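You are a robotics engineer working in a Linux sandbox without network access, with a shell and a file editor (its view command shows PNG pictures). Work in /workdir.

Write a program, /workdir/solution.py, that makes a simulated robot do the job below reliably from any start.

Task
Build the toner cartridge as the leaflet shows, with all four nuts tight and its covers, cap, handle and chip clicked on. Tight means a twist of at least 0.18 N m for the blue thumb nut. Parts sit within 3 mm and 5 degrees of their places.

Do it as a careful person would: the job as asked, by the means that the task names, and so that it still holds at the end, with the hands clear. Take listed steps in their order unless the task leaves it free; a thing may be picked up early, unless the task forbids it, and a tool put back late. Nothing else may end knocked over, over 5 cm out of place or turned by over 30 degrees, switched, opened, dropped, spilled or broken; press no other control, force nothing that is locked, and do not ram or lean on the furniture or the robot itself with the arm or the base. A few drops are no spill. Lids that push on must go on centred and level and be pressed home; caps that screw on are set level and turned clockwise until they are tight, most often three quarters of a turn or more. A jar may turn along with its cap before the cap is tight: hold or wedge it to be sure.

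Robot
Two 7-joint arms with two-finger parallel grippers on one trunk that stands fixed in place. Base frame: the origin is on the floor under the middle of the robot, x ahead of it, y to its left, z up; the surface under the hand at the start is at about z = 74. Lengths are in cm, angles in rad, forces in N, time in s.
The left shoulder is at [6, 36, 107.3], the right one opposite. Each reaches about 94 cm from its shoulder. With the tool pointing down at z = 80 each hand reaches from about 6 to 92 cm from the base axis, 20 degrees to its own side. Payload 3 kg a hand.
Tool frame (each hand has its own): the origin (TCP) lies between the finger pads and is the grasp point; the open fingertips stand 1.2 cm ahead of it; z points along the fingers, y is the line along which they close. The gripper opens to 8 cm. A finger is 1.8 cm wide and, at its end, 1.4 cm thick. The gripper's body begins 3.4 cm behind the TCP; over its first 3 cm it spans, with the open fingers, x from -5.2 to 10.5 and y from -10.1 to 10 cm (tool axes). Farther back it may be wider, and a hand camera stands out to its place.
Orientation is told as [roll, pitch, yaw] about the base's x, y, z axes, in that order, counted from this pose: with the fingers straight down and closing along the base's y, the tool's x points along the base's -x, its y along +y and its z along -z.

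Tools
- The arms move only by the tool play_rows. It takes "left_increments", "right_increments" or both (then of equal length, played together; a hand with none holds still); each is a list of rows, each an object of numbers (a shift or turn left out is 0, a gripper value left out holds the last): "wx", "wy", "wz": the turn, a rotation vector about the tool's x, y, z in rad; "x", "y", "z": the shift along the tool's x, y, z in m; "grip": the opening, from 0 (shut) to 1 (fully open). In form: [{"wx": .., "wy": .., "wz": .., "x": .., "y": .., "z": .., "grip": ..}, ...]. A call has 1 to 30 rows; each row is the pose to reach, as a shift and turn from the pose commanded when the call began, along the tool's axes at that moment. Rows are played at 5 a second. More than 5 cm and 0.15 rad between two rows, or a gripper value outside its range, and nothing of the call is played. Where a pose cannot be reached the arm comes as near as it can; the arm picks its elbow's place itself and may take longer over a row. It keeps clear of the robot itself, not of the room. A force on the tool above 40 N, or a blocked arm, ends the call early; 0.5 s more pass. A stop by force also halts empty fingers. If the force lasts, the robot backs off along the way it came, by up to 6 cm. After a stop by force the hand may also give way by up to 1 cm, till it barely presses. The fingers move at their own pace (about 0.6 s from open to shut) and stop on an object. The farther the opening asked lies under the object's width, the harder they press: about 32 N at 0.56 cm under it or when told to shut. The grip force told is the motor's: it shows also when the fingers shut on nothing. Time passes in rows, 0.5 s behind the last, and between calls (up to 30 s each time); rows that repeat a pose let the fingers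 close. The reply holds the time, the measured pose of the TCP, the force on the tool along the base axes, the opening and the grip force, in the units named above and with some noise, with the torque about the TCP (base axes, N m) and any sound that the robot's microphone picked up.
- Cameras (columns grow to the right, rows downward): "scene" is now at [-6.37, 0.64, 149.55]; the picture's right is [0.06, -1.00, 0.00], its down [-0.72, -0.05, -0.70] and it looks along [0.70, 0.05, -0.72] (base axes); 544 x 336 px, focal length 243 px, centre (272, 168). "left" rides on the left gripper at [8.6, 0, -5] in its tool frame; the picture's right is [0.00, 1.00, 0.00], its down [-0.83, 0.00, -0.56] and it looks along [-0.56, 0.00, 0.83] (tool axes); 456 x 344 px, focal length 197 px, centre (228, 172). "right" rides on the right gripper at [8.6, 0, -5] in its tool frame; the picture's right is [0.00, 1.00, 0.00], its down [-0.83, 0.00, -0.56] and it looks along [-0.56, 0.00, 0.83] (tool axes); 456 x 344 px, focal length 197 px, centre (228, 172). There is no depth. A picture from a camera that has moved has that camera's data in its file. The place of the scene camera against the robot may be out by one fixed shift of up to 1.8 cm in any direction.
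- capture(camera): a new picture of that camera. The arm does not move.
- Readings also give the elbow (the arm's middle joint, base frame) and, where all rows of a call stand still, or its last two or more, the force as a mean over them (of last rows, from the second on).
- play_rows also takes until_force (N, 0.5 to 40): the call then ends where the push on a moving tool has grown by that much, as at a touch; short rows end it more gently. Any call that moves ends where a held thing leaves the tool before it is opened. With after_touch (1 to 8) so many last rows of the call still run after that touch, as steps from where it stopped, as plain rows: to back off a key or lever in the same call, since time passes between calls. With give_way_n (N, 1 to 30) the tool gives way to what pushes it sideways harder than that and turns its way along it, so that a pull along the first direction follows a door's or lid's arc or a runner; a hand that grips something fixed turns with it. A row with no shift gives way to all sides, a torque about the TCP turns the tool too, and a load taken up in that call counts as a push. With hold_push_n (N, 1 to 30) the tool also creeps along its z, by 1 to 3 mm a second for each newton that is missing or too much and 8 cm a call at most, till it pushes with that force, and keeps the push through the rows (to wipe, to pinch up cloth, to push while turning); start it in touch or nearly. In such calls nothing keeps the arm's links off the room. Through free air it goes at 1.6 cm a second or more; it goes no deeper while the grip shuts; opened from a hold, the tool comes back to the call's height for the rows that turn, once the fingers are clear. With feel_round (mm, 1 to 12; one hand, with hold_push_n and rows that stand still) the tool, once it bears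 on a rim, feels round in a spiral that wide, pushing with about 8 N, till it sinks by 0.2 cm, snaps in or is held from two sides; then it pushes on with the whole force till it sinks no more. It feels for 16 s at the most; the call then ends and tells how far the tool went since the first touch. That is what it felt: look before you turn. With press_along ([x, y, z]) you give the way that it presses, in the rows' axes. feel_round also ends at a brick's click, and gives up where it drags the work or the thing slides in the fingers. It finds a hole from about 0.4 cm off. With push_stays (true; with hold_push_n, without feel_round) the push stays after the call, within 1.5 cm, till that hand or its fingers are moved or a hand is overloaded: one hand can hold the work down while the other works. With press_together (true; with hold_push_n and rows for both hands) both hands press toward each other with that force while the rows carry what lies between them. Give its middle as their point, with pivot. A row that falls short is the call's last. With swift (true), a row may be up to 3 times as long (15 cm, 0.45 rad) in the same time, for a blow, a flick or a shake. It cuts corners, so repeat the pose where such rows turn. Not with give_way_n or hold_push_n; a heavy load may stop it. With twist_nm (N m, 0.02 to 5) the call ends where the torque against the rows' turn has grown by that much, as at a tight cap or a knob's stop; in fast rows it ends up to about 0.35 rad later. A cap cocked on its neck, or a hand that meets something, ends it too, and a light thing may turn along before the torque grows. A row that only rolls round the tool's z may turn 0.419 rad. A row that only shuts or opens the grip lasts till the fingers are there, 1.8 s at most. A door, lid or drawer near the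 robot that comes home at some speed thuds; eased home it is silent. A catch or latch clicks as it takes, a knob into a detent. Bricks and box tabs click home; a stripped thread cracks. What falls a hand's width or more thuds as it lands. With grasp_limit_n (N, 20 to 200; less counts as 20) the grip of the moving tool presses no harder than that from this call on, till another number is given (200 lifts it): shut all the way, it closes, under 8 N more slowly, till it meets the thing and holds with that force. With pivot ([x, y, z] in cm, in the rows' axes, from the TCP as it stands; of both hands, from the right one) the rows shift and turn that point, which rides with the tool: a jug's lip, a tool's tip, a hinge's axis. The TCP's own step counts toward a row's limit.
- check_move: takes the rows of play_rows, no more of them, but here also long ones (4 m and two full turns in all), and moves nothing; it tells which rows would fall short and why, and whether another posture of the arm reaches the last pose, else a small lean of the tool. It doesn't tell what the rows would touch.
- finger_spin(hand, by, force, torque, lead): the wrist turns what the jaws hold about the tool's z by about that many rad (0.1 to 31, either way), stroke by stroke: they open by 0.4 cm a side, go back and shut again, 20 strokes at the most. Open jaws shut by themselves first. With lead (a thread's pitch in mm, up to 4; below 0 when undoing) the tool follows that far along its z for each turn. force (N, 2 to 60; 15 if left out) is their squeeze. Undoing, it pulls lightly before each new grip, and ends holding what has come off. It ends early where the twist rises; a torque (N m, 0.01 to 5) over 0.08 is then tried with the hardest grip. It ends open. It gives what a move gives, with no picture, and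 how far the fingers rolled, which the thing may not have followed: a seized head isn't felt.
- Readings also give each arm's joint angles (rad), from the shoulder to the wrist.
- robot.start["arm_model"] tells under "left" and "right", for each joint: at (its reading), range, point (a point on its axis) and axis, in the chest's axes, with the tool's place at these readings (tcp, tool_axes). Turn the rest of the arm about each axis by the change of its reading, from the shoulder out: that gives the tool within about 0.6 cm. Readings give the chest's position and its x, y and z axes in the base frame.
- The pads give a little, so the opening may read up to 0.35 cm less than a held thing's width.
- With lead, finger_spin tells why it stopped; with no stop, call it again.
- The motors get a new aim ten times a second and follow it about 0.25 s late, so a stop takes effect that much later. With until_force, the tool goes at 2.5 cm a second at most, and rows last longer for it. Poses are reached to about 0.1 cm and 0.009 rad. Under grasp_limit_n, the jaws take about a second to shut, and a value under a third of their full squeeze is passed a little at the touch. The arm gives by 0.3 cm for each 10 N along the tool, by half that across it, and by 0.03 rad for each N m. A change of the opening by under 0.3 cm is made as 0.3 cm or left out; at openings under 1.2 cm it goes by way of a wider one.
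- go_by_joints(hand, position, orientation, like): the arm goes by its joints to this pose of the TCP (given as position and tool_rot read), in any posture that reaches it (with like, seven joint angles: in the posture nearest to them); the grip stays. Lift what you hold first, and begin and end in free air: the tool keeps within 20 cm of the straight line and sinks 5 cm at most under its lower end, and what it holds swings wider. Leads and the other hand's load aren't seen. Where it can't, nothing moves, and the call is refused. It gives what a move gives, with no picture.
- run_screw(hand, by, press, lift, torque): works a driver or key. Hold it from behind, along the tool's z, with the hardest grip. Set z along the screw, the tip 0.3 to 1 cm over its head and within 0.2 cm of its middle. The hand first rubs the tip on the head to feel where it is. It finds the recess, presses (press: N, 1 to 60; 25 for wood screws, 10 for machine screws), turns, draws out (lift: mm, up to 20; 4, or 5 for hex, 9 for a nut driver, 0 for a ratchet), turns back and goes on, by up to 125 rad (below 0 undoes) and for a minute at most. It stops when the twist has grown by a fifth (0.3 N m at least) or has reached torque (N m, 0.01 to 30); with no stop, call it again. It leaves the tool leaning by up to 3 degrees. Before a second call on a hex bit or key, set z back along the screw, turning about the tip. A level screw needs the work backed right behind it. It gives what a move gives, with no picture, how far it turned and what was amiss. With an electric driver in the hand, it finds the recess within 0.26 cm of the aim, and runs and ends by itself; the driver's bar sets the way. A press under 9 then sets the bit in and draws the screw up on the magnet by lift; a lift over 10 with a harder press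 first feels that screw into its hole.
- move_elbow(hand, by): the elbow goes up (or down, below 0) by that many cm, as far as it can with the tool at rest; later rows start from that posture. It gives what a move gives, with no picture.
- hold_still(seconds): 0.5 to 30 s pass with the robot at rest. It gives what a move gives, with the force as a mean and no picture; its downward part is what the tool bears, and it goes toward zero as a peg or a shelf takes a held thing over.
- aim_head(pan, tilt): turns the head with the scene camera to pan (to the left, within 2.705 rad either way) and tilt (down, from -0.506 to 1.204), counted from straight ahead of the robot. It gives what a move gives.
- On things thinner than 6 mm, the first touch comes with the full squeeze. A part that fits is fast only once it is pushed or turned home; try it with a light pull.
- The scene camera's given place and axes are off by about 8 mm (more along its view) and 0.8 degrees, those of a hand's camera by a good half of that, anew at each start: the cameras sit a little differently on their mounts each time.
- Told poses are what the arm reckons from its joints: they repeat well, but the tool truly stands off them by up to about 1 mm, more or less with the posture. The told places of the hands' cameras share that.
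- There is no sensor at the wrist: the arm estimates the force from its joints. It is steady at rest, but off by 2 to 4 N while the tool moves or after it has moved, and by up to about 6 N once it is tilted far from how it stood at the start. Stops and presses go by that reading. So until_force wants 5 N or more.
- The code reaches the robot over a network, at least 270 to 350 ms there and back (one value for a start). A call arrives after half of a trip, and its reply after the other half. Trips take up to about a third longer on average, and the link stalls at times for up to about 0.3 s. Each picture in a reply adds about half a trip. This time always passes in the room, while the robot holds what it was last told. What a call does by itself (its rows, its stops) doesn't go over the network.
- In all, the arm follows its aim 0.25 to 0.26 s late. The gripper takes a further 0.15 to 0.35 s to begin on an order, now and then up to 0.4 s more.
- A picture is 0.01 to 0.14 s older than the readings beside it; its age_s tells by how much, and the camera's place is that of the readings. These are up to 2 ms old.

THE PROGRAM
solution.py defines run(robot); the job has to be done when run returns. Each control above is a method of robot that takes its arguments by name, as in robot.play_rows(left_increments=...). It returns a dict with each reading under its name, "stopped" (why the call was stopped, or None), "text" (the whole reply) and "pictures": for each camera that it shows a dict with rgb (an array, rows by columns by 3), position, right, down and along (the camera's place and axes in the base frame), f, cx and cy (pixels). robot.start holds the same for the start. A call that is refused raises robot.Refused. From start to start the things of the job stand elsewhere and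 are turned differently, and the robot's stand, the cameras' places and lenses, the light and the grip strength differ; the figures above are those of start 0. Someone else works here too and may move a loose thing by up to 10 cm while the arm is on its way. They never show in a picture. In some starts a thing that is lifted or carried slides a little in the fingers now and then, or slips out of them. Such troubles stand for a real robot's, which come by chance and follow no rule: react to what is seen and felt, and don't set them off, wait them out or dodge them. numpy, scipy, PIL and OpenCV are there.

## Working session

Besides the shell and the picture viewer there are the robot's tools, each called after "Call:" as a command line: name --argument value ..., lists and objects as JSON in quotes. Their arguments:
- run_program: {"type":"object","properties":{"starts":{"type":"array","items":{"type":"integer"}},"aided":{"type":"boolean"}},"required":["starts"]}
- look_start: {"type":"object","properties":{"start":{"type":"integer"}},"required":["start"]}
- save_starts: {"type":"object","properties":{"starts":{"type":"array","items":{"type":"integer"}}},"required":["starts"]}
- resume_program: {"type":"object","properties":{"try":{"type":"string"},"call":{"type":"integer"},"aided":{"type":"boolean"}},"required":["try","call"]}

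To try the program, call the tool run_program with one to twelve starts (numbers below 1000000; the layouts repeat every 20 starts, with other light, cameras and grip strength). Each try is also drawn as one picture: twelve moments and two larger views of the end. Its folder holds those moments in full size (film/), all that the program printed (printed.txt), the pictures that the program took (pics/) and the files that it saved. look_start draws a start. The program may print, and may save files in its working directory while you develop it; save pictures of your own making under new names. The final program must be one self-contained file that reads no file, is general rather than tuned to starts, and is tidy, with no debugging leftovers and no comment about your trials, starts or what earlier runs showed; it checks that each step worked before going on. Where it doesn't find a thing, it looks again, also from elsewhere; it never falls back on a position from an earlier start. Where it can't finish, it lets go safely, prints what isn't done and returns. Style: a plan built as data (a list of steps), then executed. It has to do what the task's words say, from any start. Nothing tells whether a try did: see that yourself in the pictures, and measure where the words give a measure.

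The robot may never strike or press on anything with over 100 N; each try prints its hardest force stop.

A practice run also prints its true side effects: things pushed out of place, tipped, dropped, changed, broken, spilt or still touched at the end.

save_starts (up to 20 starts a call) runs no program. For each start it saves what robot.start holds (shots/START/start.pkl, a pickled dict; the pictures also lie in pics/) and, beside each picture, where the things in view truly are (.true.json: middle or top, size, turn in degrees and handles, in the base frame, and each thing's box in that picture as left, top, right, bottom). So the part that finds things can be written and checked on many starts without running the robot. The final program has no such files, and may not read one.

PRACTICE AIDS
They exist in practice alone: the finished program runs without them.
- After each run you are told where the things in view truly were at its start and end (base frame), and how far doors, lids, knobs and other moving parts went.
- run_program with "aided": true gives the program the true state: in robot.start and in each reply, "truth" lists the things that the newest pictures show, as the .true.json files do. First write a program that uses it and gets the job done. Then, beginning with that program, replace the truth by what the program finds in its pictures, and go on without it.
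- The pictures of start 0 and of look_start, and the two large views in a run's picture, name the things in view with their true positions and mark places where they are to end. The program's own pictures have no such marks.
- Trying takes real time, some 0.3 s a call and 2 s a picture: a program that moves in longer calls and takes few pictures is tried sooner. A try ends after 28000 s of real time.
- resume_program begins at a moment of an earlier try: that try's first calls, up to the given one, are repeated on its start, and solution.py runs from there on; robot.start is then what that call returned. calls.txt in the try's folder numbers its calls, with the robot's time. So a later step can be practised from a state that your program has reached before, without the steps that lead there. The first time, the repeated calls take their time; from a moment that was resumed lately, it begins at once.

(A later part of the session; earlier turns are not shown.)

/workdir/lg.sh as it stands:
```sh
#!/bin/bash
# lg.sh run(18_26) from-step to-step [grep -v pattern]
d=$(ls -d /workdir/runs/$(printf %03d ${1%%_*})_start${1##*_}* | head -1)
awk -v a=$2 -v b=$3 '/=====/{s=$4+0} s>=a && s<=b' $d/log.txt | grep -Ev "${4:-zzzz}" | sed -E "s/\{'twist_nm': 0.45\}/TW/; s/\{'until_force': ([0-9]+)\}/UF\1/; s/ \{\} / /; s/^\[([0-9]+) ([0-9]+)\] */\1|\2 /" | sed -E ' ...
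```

```bash
cd /workdir && ls && wc -l src/* solution.py
```

```text
ba.py
build.py
cal203.pkl
dbg.py
dev.py
dims1.py
dims2.py
dims3.py
dims4.py
dims5.py
dims6.py
dry.py
ed.py
ev.py
g.py
lg.sh
lib0.py
m.py
off.py
old
only.sh
pal.py
pics
resume.py
runs
shots
solution.py
src
start0
t1.py
t2.py
t3.py
t4.py
t5.py
t6.py
v
views1.py
x1.py
x2.py
x3.py
x4.py
x5.py
x6.py
xlib.py
   308 src/10_geometry.py
   143 src/20_shapes.py
   211 src/30_fit.py
   173 src/40_kinds.py
   118 src/45_search.py
   160 src/50_arms.py
   277 src/60_world.py
   215 src/70_planning.py
    81 src/80_survey.py
   464 src/85_skills.py
    88 src/90_plan.py
  2374 solution.py
  4612 total
```

Call:
resume_program --try "028_start50" --call 150 --aided true

```text
start 50: the program ran to its end; ended at 2515 s after 941 calls; force stops 3, the hardest at 44 N; side effects: none; picture: runs/029_start50/film.png
truly, at the start (base frame, cm): cartridge housing middle [72.0, 2.8, 76.9], turned -87.0 degrees; toner auger middle [64.7, 45.9, 76.6], turned -1.0 degrees; supply roller middle [64.6, 40.7, 76.6], turned -1.0 degrees; developer roller middle [64.5, 35.5, 76.6], turned -1.0 degrees; imaging drum middle [64.4, 30.1, 76.6], turned -1.0 degrees; charge roller middle [64.3, 24.9, 76.6], turned -1.0 degrees; metering bar middle [64.5, -34.4, 75.8], turned -6.0 degrees; bearing bar middle [55.9, -39.1, 75.9], turned -96.0 degrees; bearing bar middle [71.8, -40.9, 75.9], turned -96.0 degrees; hopper lid middle [66.2, -19.3, 76.3], turned -6.0 degrees; drum guard middle [73.0, -27.6, 76.5], turned 169.0 degrees; blue thumb nut middle [54.2, 17.3, 75.3], turned -41.0 degrees; blue thumb nut middle [48.1, 16.5, 74.8], turned 66.0 degrees; blue thumb nut middle [56.1, -3.7, 75.3], turned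 50.0 degrees; blue thumb nut middle [51.9, 11.5, 75.3], turned 118.0 degrees; filler cap middle [49.1, -3.3, 75.3], turned -107.0 degrees
truly, at the end (base frame, cm): cartridge housing middle [72.0, -2.7, 76.9], turned -98.0 degrees; toner auger middle [67.6, -2.0, 75.9], turned -98.0 degrees; supply roller middle [72.3, -2.7, 76.0], turned 82.0 degrees; developer roller middle [74.2, -2.9, 76.4], turned 82.0 degrees; imaging drum middle [76.6, -3.2, 76.2], turned 82.0 degrees; charge roller middle [78.5, -3.5, 76.8], turned 82.0 degrees; metering bar middle [64.3, -34.8, 75.8], turned -7.0 degrees; bearing bar middle [71.2, -16.0, 78.2], turned -97.0 degrees; bearing bar middle [74.9, 10.4, 78.2], turned -98.0 degrees; hopper lid middle [68.6, 0.1, 79.5], turned -99.0 degrees; drum guard middle [73.4, -3.4, 78.6], turned 166.0 degrees; blue thumb nut middle [54.2, 17.3, 75.3], turned -41.0 degrees; blue thumb nut middle [48.1, 16.5, 74.8], turned 66.0 degrees; blue thumb nut middle [56.1, -3.7, 75.3], turned 50.0 degrees; blue thumb nut middle [51.9, 11.5, 75.3], turned 118.0 degrees; filler cap middle [49.1, -3.3, 75.3], turned -107.0 degrees
  the right arm did not get there (None)
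  the lid would not go on
  the lid slipped out of the fingers
  the lid would not go on
  the lid would not go on
  the lid would not go on
  the right arm did not get there (None)
  the lid would not go on
  the left arm did not get there (stopped in row 5 (right hand): the held thing left the tool; the commanded pose is now the measured one)
Could not click on the hopper lid: the lid could not be brought to its place.
  the lid would not go on
  the lid would not go on
  the lid would not go on
  the lid would not go on
  the lid would not go on
  the lid would not go on
  the lid would not go on
Could not click on the hopper lid: the lid could not be brought to its place.
END 2509.7 ['click on the hopper lid']
```

```bash
cd /workdir && cat v/x_room.py && W=170 ./lg.sh 29_50 8 9 | head -120
```

```text
def _extra(world):
    G=globals();real=G['route'];n=[0]
    def route(w,p,s):
        if p.name=='lid' and n[0]<3: n[0]+=1;return None
        return real(w,p,s)
    G['route']=route
150|280 ===== 8 put on the right bearing bar (wall 0 cpu 1)
150|280 route right seat=True c1.13 w1.4 lean[.1,.1] tool[59.09,-39.47,76.94] to[73.83,-10.48,77.9] 
154|287 refind #0 bar True 0.73/1.45 d[-.04,-.02,-.02][-.002,0,.003] at[55.86,-39.12,75.86] err[-.04,-.02,-.04] 
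154|287 examine True [33.81,2.29,.16] 
154|287 route right seat=True c1.01 w1.4 lean[.1,.1] tool[59.04,-39.48,76.92] to[73.83,-10.48,77.9] 
157|293 . r UF8 at [59.02,-39.48,76.81] F [1.1,-.2,.1] M [-.03,.09,.07] op 2.82 0.0   
158|294 take op 1.33 f 30.4 
160|298 hold #1 bar  0.84/0.71 d[-.01,0,.04][.001,-.002,.001] at[73.75,-10.38,83.03] err[-.05,-.08,-.07] 
160|298 track #2 housing True 0.66/0.26 d[-.04,.09,-.06][0,0,.002] at[72.11,2.85,76.84] err[.1,.05,-.06] 
162|300 hold #3 bar  0.85/0.83 d[-.02,0,.02][.001,.001,-.001] at[73.79,-10.35,80.51] err[-.01,-.05,.01] 
162|300 track #4 housing True 0.65/0.16 d[-.03,.04,.06][.001,.001,.002] at[72.08,2.88,76.9] err[.07,.08,0] 
165|306 . r UF7 at [77.14,-10.18,80.49] F [1.1,.3,5.5] M [0,.46,.09] op 1.33 30.0   
166|308 . r UF6 at [77.01,-10.23,80.34] F [.7,-3.2,1.4] M [-.05,.23,-.05] op 1.33 29.9   
167|308 holds  n1 gain 0.34 kept 0.94[-.08,-.07,-.4] best 1.55[-.09,-.09,-.04] d[-.05,-.02,.37][.01,.09,0] 
168|312 q [.492,.347,.028,2.073,.464,.346,-.771]
168|312 . l at [63.29,3.8,94.64] F [.3,1.1,-1.4] M [-.21,.02,.01] op 7.99 0.0   [('left hand out of reach,approached as far as the arm can','row 11 (row 11: the arm would
169|312 holds #6 n2 gain 0.61 kept 0.83[-.07,-.07,-.33] best 1.71[-.07,-.09,.05] d[-.04,-.01,.38][.01,.1,0] 
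170|317 hold #5 bar  0.80/0.92 d[-.04,0,.33][.011,.101,-.003] at[73.83,-10.39,79.75] slant0.10 err[-.07,-.19,.15] 
173|321 refind #7 housing True 0.78/0.88 d[.09,.01,-.03][-.001,0,.004] at[72.17,2.9,76.87] err[.06,-.1,-.03] 
173|321 oversee  
173|321 put_on False rel[-7.84,11.4,16.74] cpu2.4
175|324 holds  n1 gain 0.46 kept 0.98[-.09,-.1,.07] best 1.51[0,-.06,-.04] d[.09,.04,-.1][.01,.01,.01] 
176|328 q [.513,.286,-.003,2.063,.408,.414,-.719]
176|328 . l at [63.38,3.72,98.21] F [1.2,.9,.5] M [.03,.18,-.08] op 7.99 0.1   [('left hand out of reach,approached as far as the arm can','row 11 (row 11: the arm would 
177|328 holds #9 n2 gain 0.19 kept 1.50[-.02,-.1,.01] best 1.73[-.01,-.07,-.03] d[.01,.03,-.05][0,.01,.01] 
178|332 hold #8 bar  0.81/0.92 d[.13,.09,-.18][-.001,.001,.004] at[74.09,-10.27,82.87] err[-.01,-.17,-.03] 
178|332 track #10 housing True 0.67/0.18 d[0,.09,.01][.001,0,.002] at[72.16,2.99,76.88] err[.05,-.02,-.02] 
180|334 hold #11 bar  0.75/0.74 d[0,.05,-.02][-.001,0,.001] at[74.0,-10.15,80.54] err[0,-.05,-.06] 
180|334 track #12 housing True 0.71/0.13 d[-.01,.02,.01][-.001,.001,0] at[72.15,3.01,76.89] err[.04,.01,-.01] 
183|339 . r UF7 at [76.99,-10.08,80.16] F [.2,-1.1,-1.1] M [.09,-.12,.22] op 1.33 29.7   
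184|339 hold #13 bar  0.81/0.70 d[-.04,.01,.02][0,.0,.002] at[73.87,-10.25,79.27] err[-.03,-.05,-.03] 
187|342 hold #14 bar  0.85/0.71 d[0,.01,.02][.001,.003,-.001] at[73.95,-10.23,79.3] err[-.05,-.03,0] 
187|342 track #15 housing True 0.71/0.06 d[.01,-.01,-.01][0,0,-.001] at[72.17,3.0,76.88] err[.06,0,-.02] 
188|345 . r UF7 at [77.11,-10.05,79.9] F [.2,-1.3,-1.5] M [.06,-.19,-.08] op 1.33 30.0 STOP r4 force  
189|348 . r UF6 at [77.1,-9.96,79.17] F [1.2,-1.5,.3] M [.18,.1,-.21] op 1.33 29.9   
190|348 hold #16 bar  0.84/0.63 d[0,0,.01][.001,0,.0] at[73.98,-10.17,78.3] err[-.02,-.07,0] 
190|348 put_on True rel[.01,.05,.17] cpu2.4
196|356 refind #17 housing True 0.72/0.82 d[.06,.04,-.04][-.001,-.002,.007] at[72.21,3.05,76.83] err[.1,-.05,-.07] 
196|356 refind #18 bar True 0.77/1.37 d[.06,.01,.1][0,-.001,.015] at[74.02,-10.2,78.23] err[.02,-.1,.03] 
196|356 examine True [.09,.13,.01] cpu1.5
196|356 ===== 9 click on the hopper lid (wall 205 cpu 8)
200|362 refind #19 lid True 0.78/1.23 d[-.02,-.01,.06][0,.0,.002] at[66.24,-19.32,76.32] err[.04,-.02,.02] 
200|362 examine True [22.13,1.57,1.4] 
204|368 refind #20 lid True 0.79/1.21 d[-.01,-.02,-.05][0,0,-.003] at[66.23,-19.34,76.27] err[.03,-.04,-.03] 
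204|368 examine True [22.15,1.62,1.4] 
208|376 refind #21 guard True 0.93/1.31 d[-.01,-.01,.11][-.034,-.005,0] at[73.02,-27.68,76.47] slant0.11 err[.02,-.08,-.03] 
208|376 examine True [31.52,3.33,1.83] 
210|381 . r UF8 at [73.04,-27.57,77.09] F [.8,.5,.6] M [-.02,.15,-.02] op 7.38 0.1   
211|383 take op 5.95 f 29.7 
213|387 holds  n1 gain 1.53 kept 0.12[-.03,-.09,.74] best 1.86[-.05,-.04,-.04] d[.01,-.05,-.78] 
213|387 hold #22 guard  0.85/1.00 d[.01,-.01,-.73][-.005,.003,-.003] at[71.35,.96,79.86] slant0.01 err[-.05,-.04,-.04] 
215|391 . r UF7 at [71.43,1.06,79.96] F [.7,-.2,-1.2] M [-.11,-.01,.15] op 5.92 29.1   
217|394 set_down None 
217|394 make_room None cpu2.6
221|399 refind #23 lid True 0.80/1.31 d[-.02,0,.05][0,.0,.001] at[66.21,-19.33,76.32] err[.01,-.03,.02] 
221|399 examine True [22.14,1.57,1.4] 
221|399 route right seat=True c1.72 w6.4 lean[0,.0] tool[66.23,-19.18,77.65] to[67.74,2.78,77.18] 
225|408 . r UF8 at [66.2,-19.17,77.57] F [0,-.4,-.1] M [-.01,-.15,-.04] op 7.99 0.1   
226|410 take op 6.39 f 30.3 
228|414 hold #24 lid  0.76/0.86 d[0,-.01,-.03][-.001,.004,0] at[67.58,2.78,81.24] slant0.01 err[-.02,-.12,.04] 
228|414 track #25 housing True 0.73/0.46 d[.01,-.02,.13][.001,.002,-.001] at[72.23,3.03,76.97] err[.12,-.07,.07] 
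229|417 . r at [67.96,2.9,81.63] F [-6.5,-4.0,23.6] M [-.37,-.11,-.17] op 6.39 30.0   
229|417 go TROUBLE the right arm did not get there (None)
229|417 put_on TROUBLE the right arm did not get there (None)
230|421 go TROUBLE the right arm did not get there (None)
230|421 travel TROUBLE the right arm did not get there (None)
230|421 set_down TROUBLE the right arm did not get there (None)
232|422 hold #26 lid  0.80/0.90 d[0,.01,.02][.008,-.002,0] at[66.19,-19.32,78.45] slant0.01 err[-.01,-.12,-.05] 
234|426 . r UF7 at [66.21,-19.12,77.61] F [-.3,-.2,-.6] M [.08,-.05,-.01] op 6.39 30.1   
236|429 set_down None 
236|429 route right seat=True c2.58 w6.4 lean[.4,.4] tool[66.22,-19.15,77.88] to[67.75,2.76,77.32] 
240|433 refind #27 lid True 0.74/1.19 d[.04,0,.04][0,.0,0] at[66.24,-19.3,76.34] err[.04,-.1,.04] 
240|433 examine True [22.1,1.7,1.4] 
240|433 route right seat=True c2.62 w6.4 lean[.4,.4] tool[66.26,-19.15,77.92] to[67.75,2.76,77.32] 
244|441 . r UF8 at [66.3,-19.17,77.96] F [-.3,.4,-2.1] M [.12,-.06,-.03] op 7.99 0.0   
245|443 take op 6.36 f 29.7 
247|448 hold #28 lid  0.76/0.90 d[0,-.02,-.07][.004,-.002,.001] at[67.64,2.76,81.28] err[.04,-.04,-.02] 
247|448 track #29 housing True 0.70/0.19 d[.05,0,-.05][0,-.003,.001] at[72.27,3.03,76.91] err[.16,-.07,.01] 
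248|450 . r at [67.78,2.97,81.34] F [-2.5,-.7,13.8] M [.07,-.09,-.05] op 6.39 30.1   
249|452 . r at [67.83,2.96,81.29] F [-5.9,-.9,27.0] M [.08,-.07,-.2] op 6.39 29.5   
250|452 hold #30 lid  0.76/0.90 d[0,.0,0] at[67.69,2.96,79.61] slant0.01 err[-.11,-.04,-.19] 
250|452 track #31 housing False 0.70/0.19 d[0,.0,0] at[72.27,3.03,76.91] err[.06,-.07,.01] 
251|454 . r at [67.94,2.99,81.25] F [-.6,-.2,2.4] M [-.16,-.13,.07] op 6.39 30.2 STOP r2 the force on the tool passed its limit at 42 N (the readings are from after the s
252|455 . r at [67.78,2.91,81.14] F [-4.1,1.5,11.7] M [-.25,-.28,.04] op 6.39 30.4   
253|455 hold #32 lid  0.76/0.90 d[0,.0,0] at[67.63,2.9,79.46] slant0.01 err[-.07,-.1,-.24] 
253|455 track #33 housing False 0.70/0.19 d[0,.0,0] at[72.27,3.03,76.91] err[.06,-.07,.01] 
254|458 . r at [67.8,2.92,81.11] F [-7.5,.9,22.7] M [-.61,-.35,-.16] op 6.39 30.1   
255|459 . r at [67.81,2.91,81.11] F [-7.5,2.5,32.2] M [-.78,-.53,-.12] op 6.39 30.3   
256|459 hold #34 lid  0.76/0.90 d[0,0,.0] at[67.67,2.9,79.43] slant0.01 err[-.03,-.1,-.27] 
256|459 track #35 housing False 0.70/0.19 d[0,.0,0] at[72.27,3.03,76.91] err[.06,-.07,.01] 
257|461 . r at [67.98,2.79,80.96] F [1.1,-1.3,-.6] M [.19,.17,.05] op 6.39 30.0 STOP r2 the force on the tool passed its limit at 44 N (the readings are from after the st
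259|464 . r UF7 at [67.71,2.92,80.71] F [.7,-.3,-.6] M [-.06,.03,.01] op 6.39 29.9 STOP r3 force  
260|466 . r {HP8,} at [67.74,2.95,80.72] F [1.2,-1.9,7.2] M [-.09,-.05,-.01] op 6.39 29.9   
261|483 . r {HP8,,'feel_round': 4} at [67.67,2.85,80.55] F [2.1,-2.1,6.9] M [-.25,.06,.16] op 6.39 30.2   
262|483 holds  n1 gain 0.39 kept 0.61[-.11,-.07,-.25] best 1.80[-.01,-.08,0] d[.02,.28,.3][.23,0,0] 
264|487 holds #37 n2 gain 0.02 kept 1.03[-.03,-.07,-.24] best 1.83[.09,-.05,-.01] d[-.01,.31,.29][.23,0,0] 
265|491 hold #36 lid  0.37/0.66 d[0,-.04,-.01][.021,.001,0] at[67.47,2.83,78.86] slant0.03 err[-.03,-.07,-.24] 
268|495 refind #38 housing True 0.70/0.38 d[.06,-.02,.1][.002,.001,-.015] at[72.33,3.02,77.01] err[.02,-.09,.11] cpu2.3
268|495 oversee  cpu2.4
268|495 put_on False rel[2.27,-1.23,14.88] cpu5.7
270|500 holds  n1 gain 0.50 kept 0.58[-.06,-.11,.05] best 1.77[.02,-.09,-.03] d[-.01,.25,-.03][.21,0,0] 
271|504 q [.347,.049,.023,2.423,.653,.354,-1.089]
271|504 . l at [57.28,16.79,96.43] F [-.3,-.1,-.4] M [.01,-.01,.12] op 7.99 0.1   [('left hand out of reach,approached as far as the arm can','row 10 (row 10: the arm wou
272|504 holds #40 n2 gain 0.37 kept 1.07[-.16,-.11,-.02] best 1.86[.05,-.08,-.04] d[-.02,.37,.02][.21,.01,0] 
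273|508 hold #39 lid  0.78/1.08 d[-.02,.3,-.02][.206,.004,-.002] at[67.85,2.82,81.26] slant0.20 err[.05,-.08,-.04] 
275|510 hold #41 lid  0.75/0.85 d[0,-.03,.02][-.003,.002,.001] at[67.66,2.77,81.46] slant0.01 err[.06,-.13,-.04] 
275|510 track #42 housing True 0.67/0.32 d[.02,-.05,-.07][-.001,.002,.001] at[72.36,2.97,76.94] err[.05,-.13,.04] 
277|512 hold #43 lid  0.76/0.86 d[0,.0,0][.006,.001,.001] at[67.7,2.73,78.8] err[0,-.07,0] 
277|512 track #44 housing True 0.79/0.43 d[-.03,.02,-.03][0,-.001,0] at[72.33,2.99,76.92] err[.02,-.11,.02] 
278|515 . r UF7 at [68.21,2.87,80.37] F [-.5,-.4,-.2] M [-.05,-.04,.04] op 6.39 30.5 STOP r3 force  
279|517 . r {HP8,} at [68.22,2.85,80.37] F [.2,-.3,6.0] M [-.16,.06,.04] op 6.39 30.2   
280|534 . r {HP8,,'feel_round': 4} at [68.3,2.95,80.3] F [1.0,2.1,5.9] M [-.05,-.02,-.22] op 6.39 29.9   
281|534 hold #45 lid  0.76/0.82 d[0,.0,.08][.01,0,.001] at[67.82,2.92,78.69] slant0.01 err[.02,-.08,-.01] 
284|539 refind #46 housing True 0.75/0.30 d[.13,-.09,.1][.001,0,-.015] at[72.46,2.92,77.01] err[.05,-.08,.11] cpu1.7
284|539 oversee  cpu1.7
284|539 put_on False rel[2.35,-1.17,14.81] cpu4.2
288|547 holds #48 n2 gain -.00 kept 1.67[.01,-.12,-.01] best 1.67[.01,-.12,-.01] d[0,.0,0][0,.0,0] 
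289|551 hold #47 lid  0.64/1.03 d[0,-.01,-.01][-.007,.001,0] at[67.81,2.78,81.39] slant0.01 err[.01,-.12,-.01] 
289|551 track #49 housing True 0.67/0.32 d[.02,0,-.09][0,.001,.002] at[72.48,2.92,76.93] err[.07,-.08,.03] 
291|553 hold #50 lid  0.71/0.84 d[0,.01,.01][.003,0,.001] at[67.83,2.8,78.83] slant0.01 err[.03,-.1,-.07] 
```

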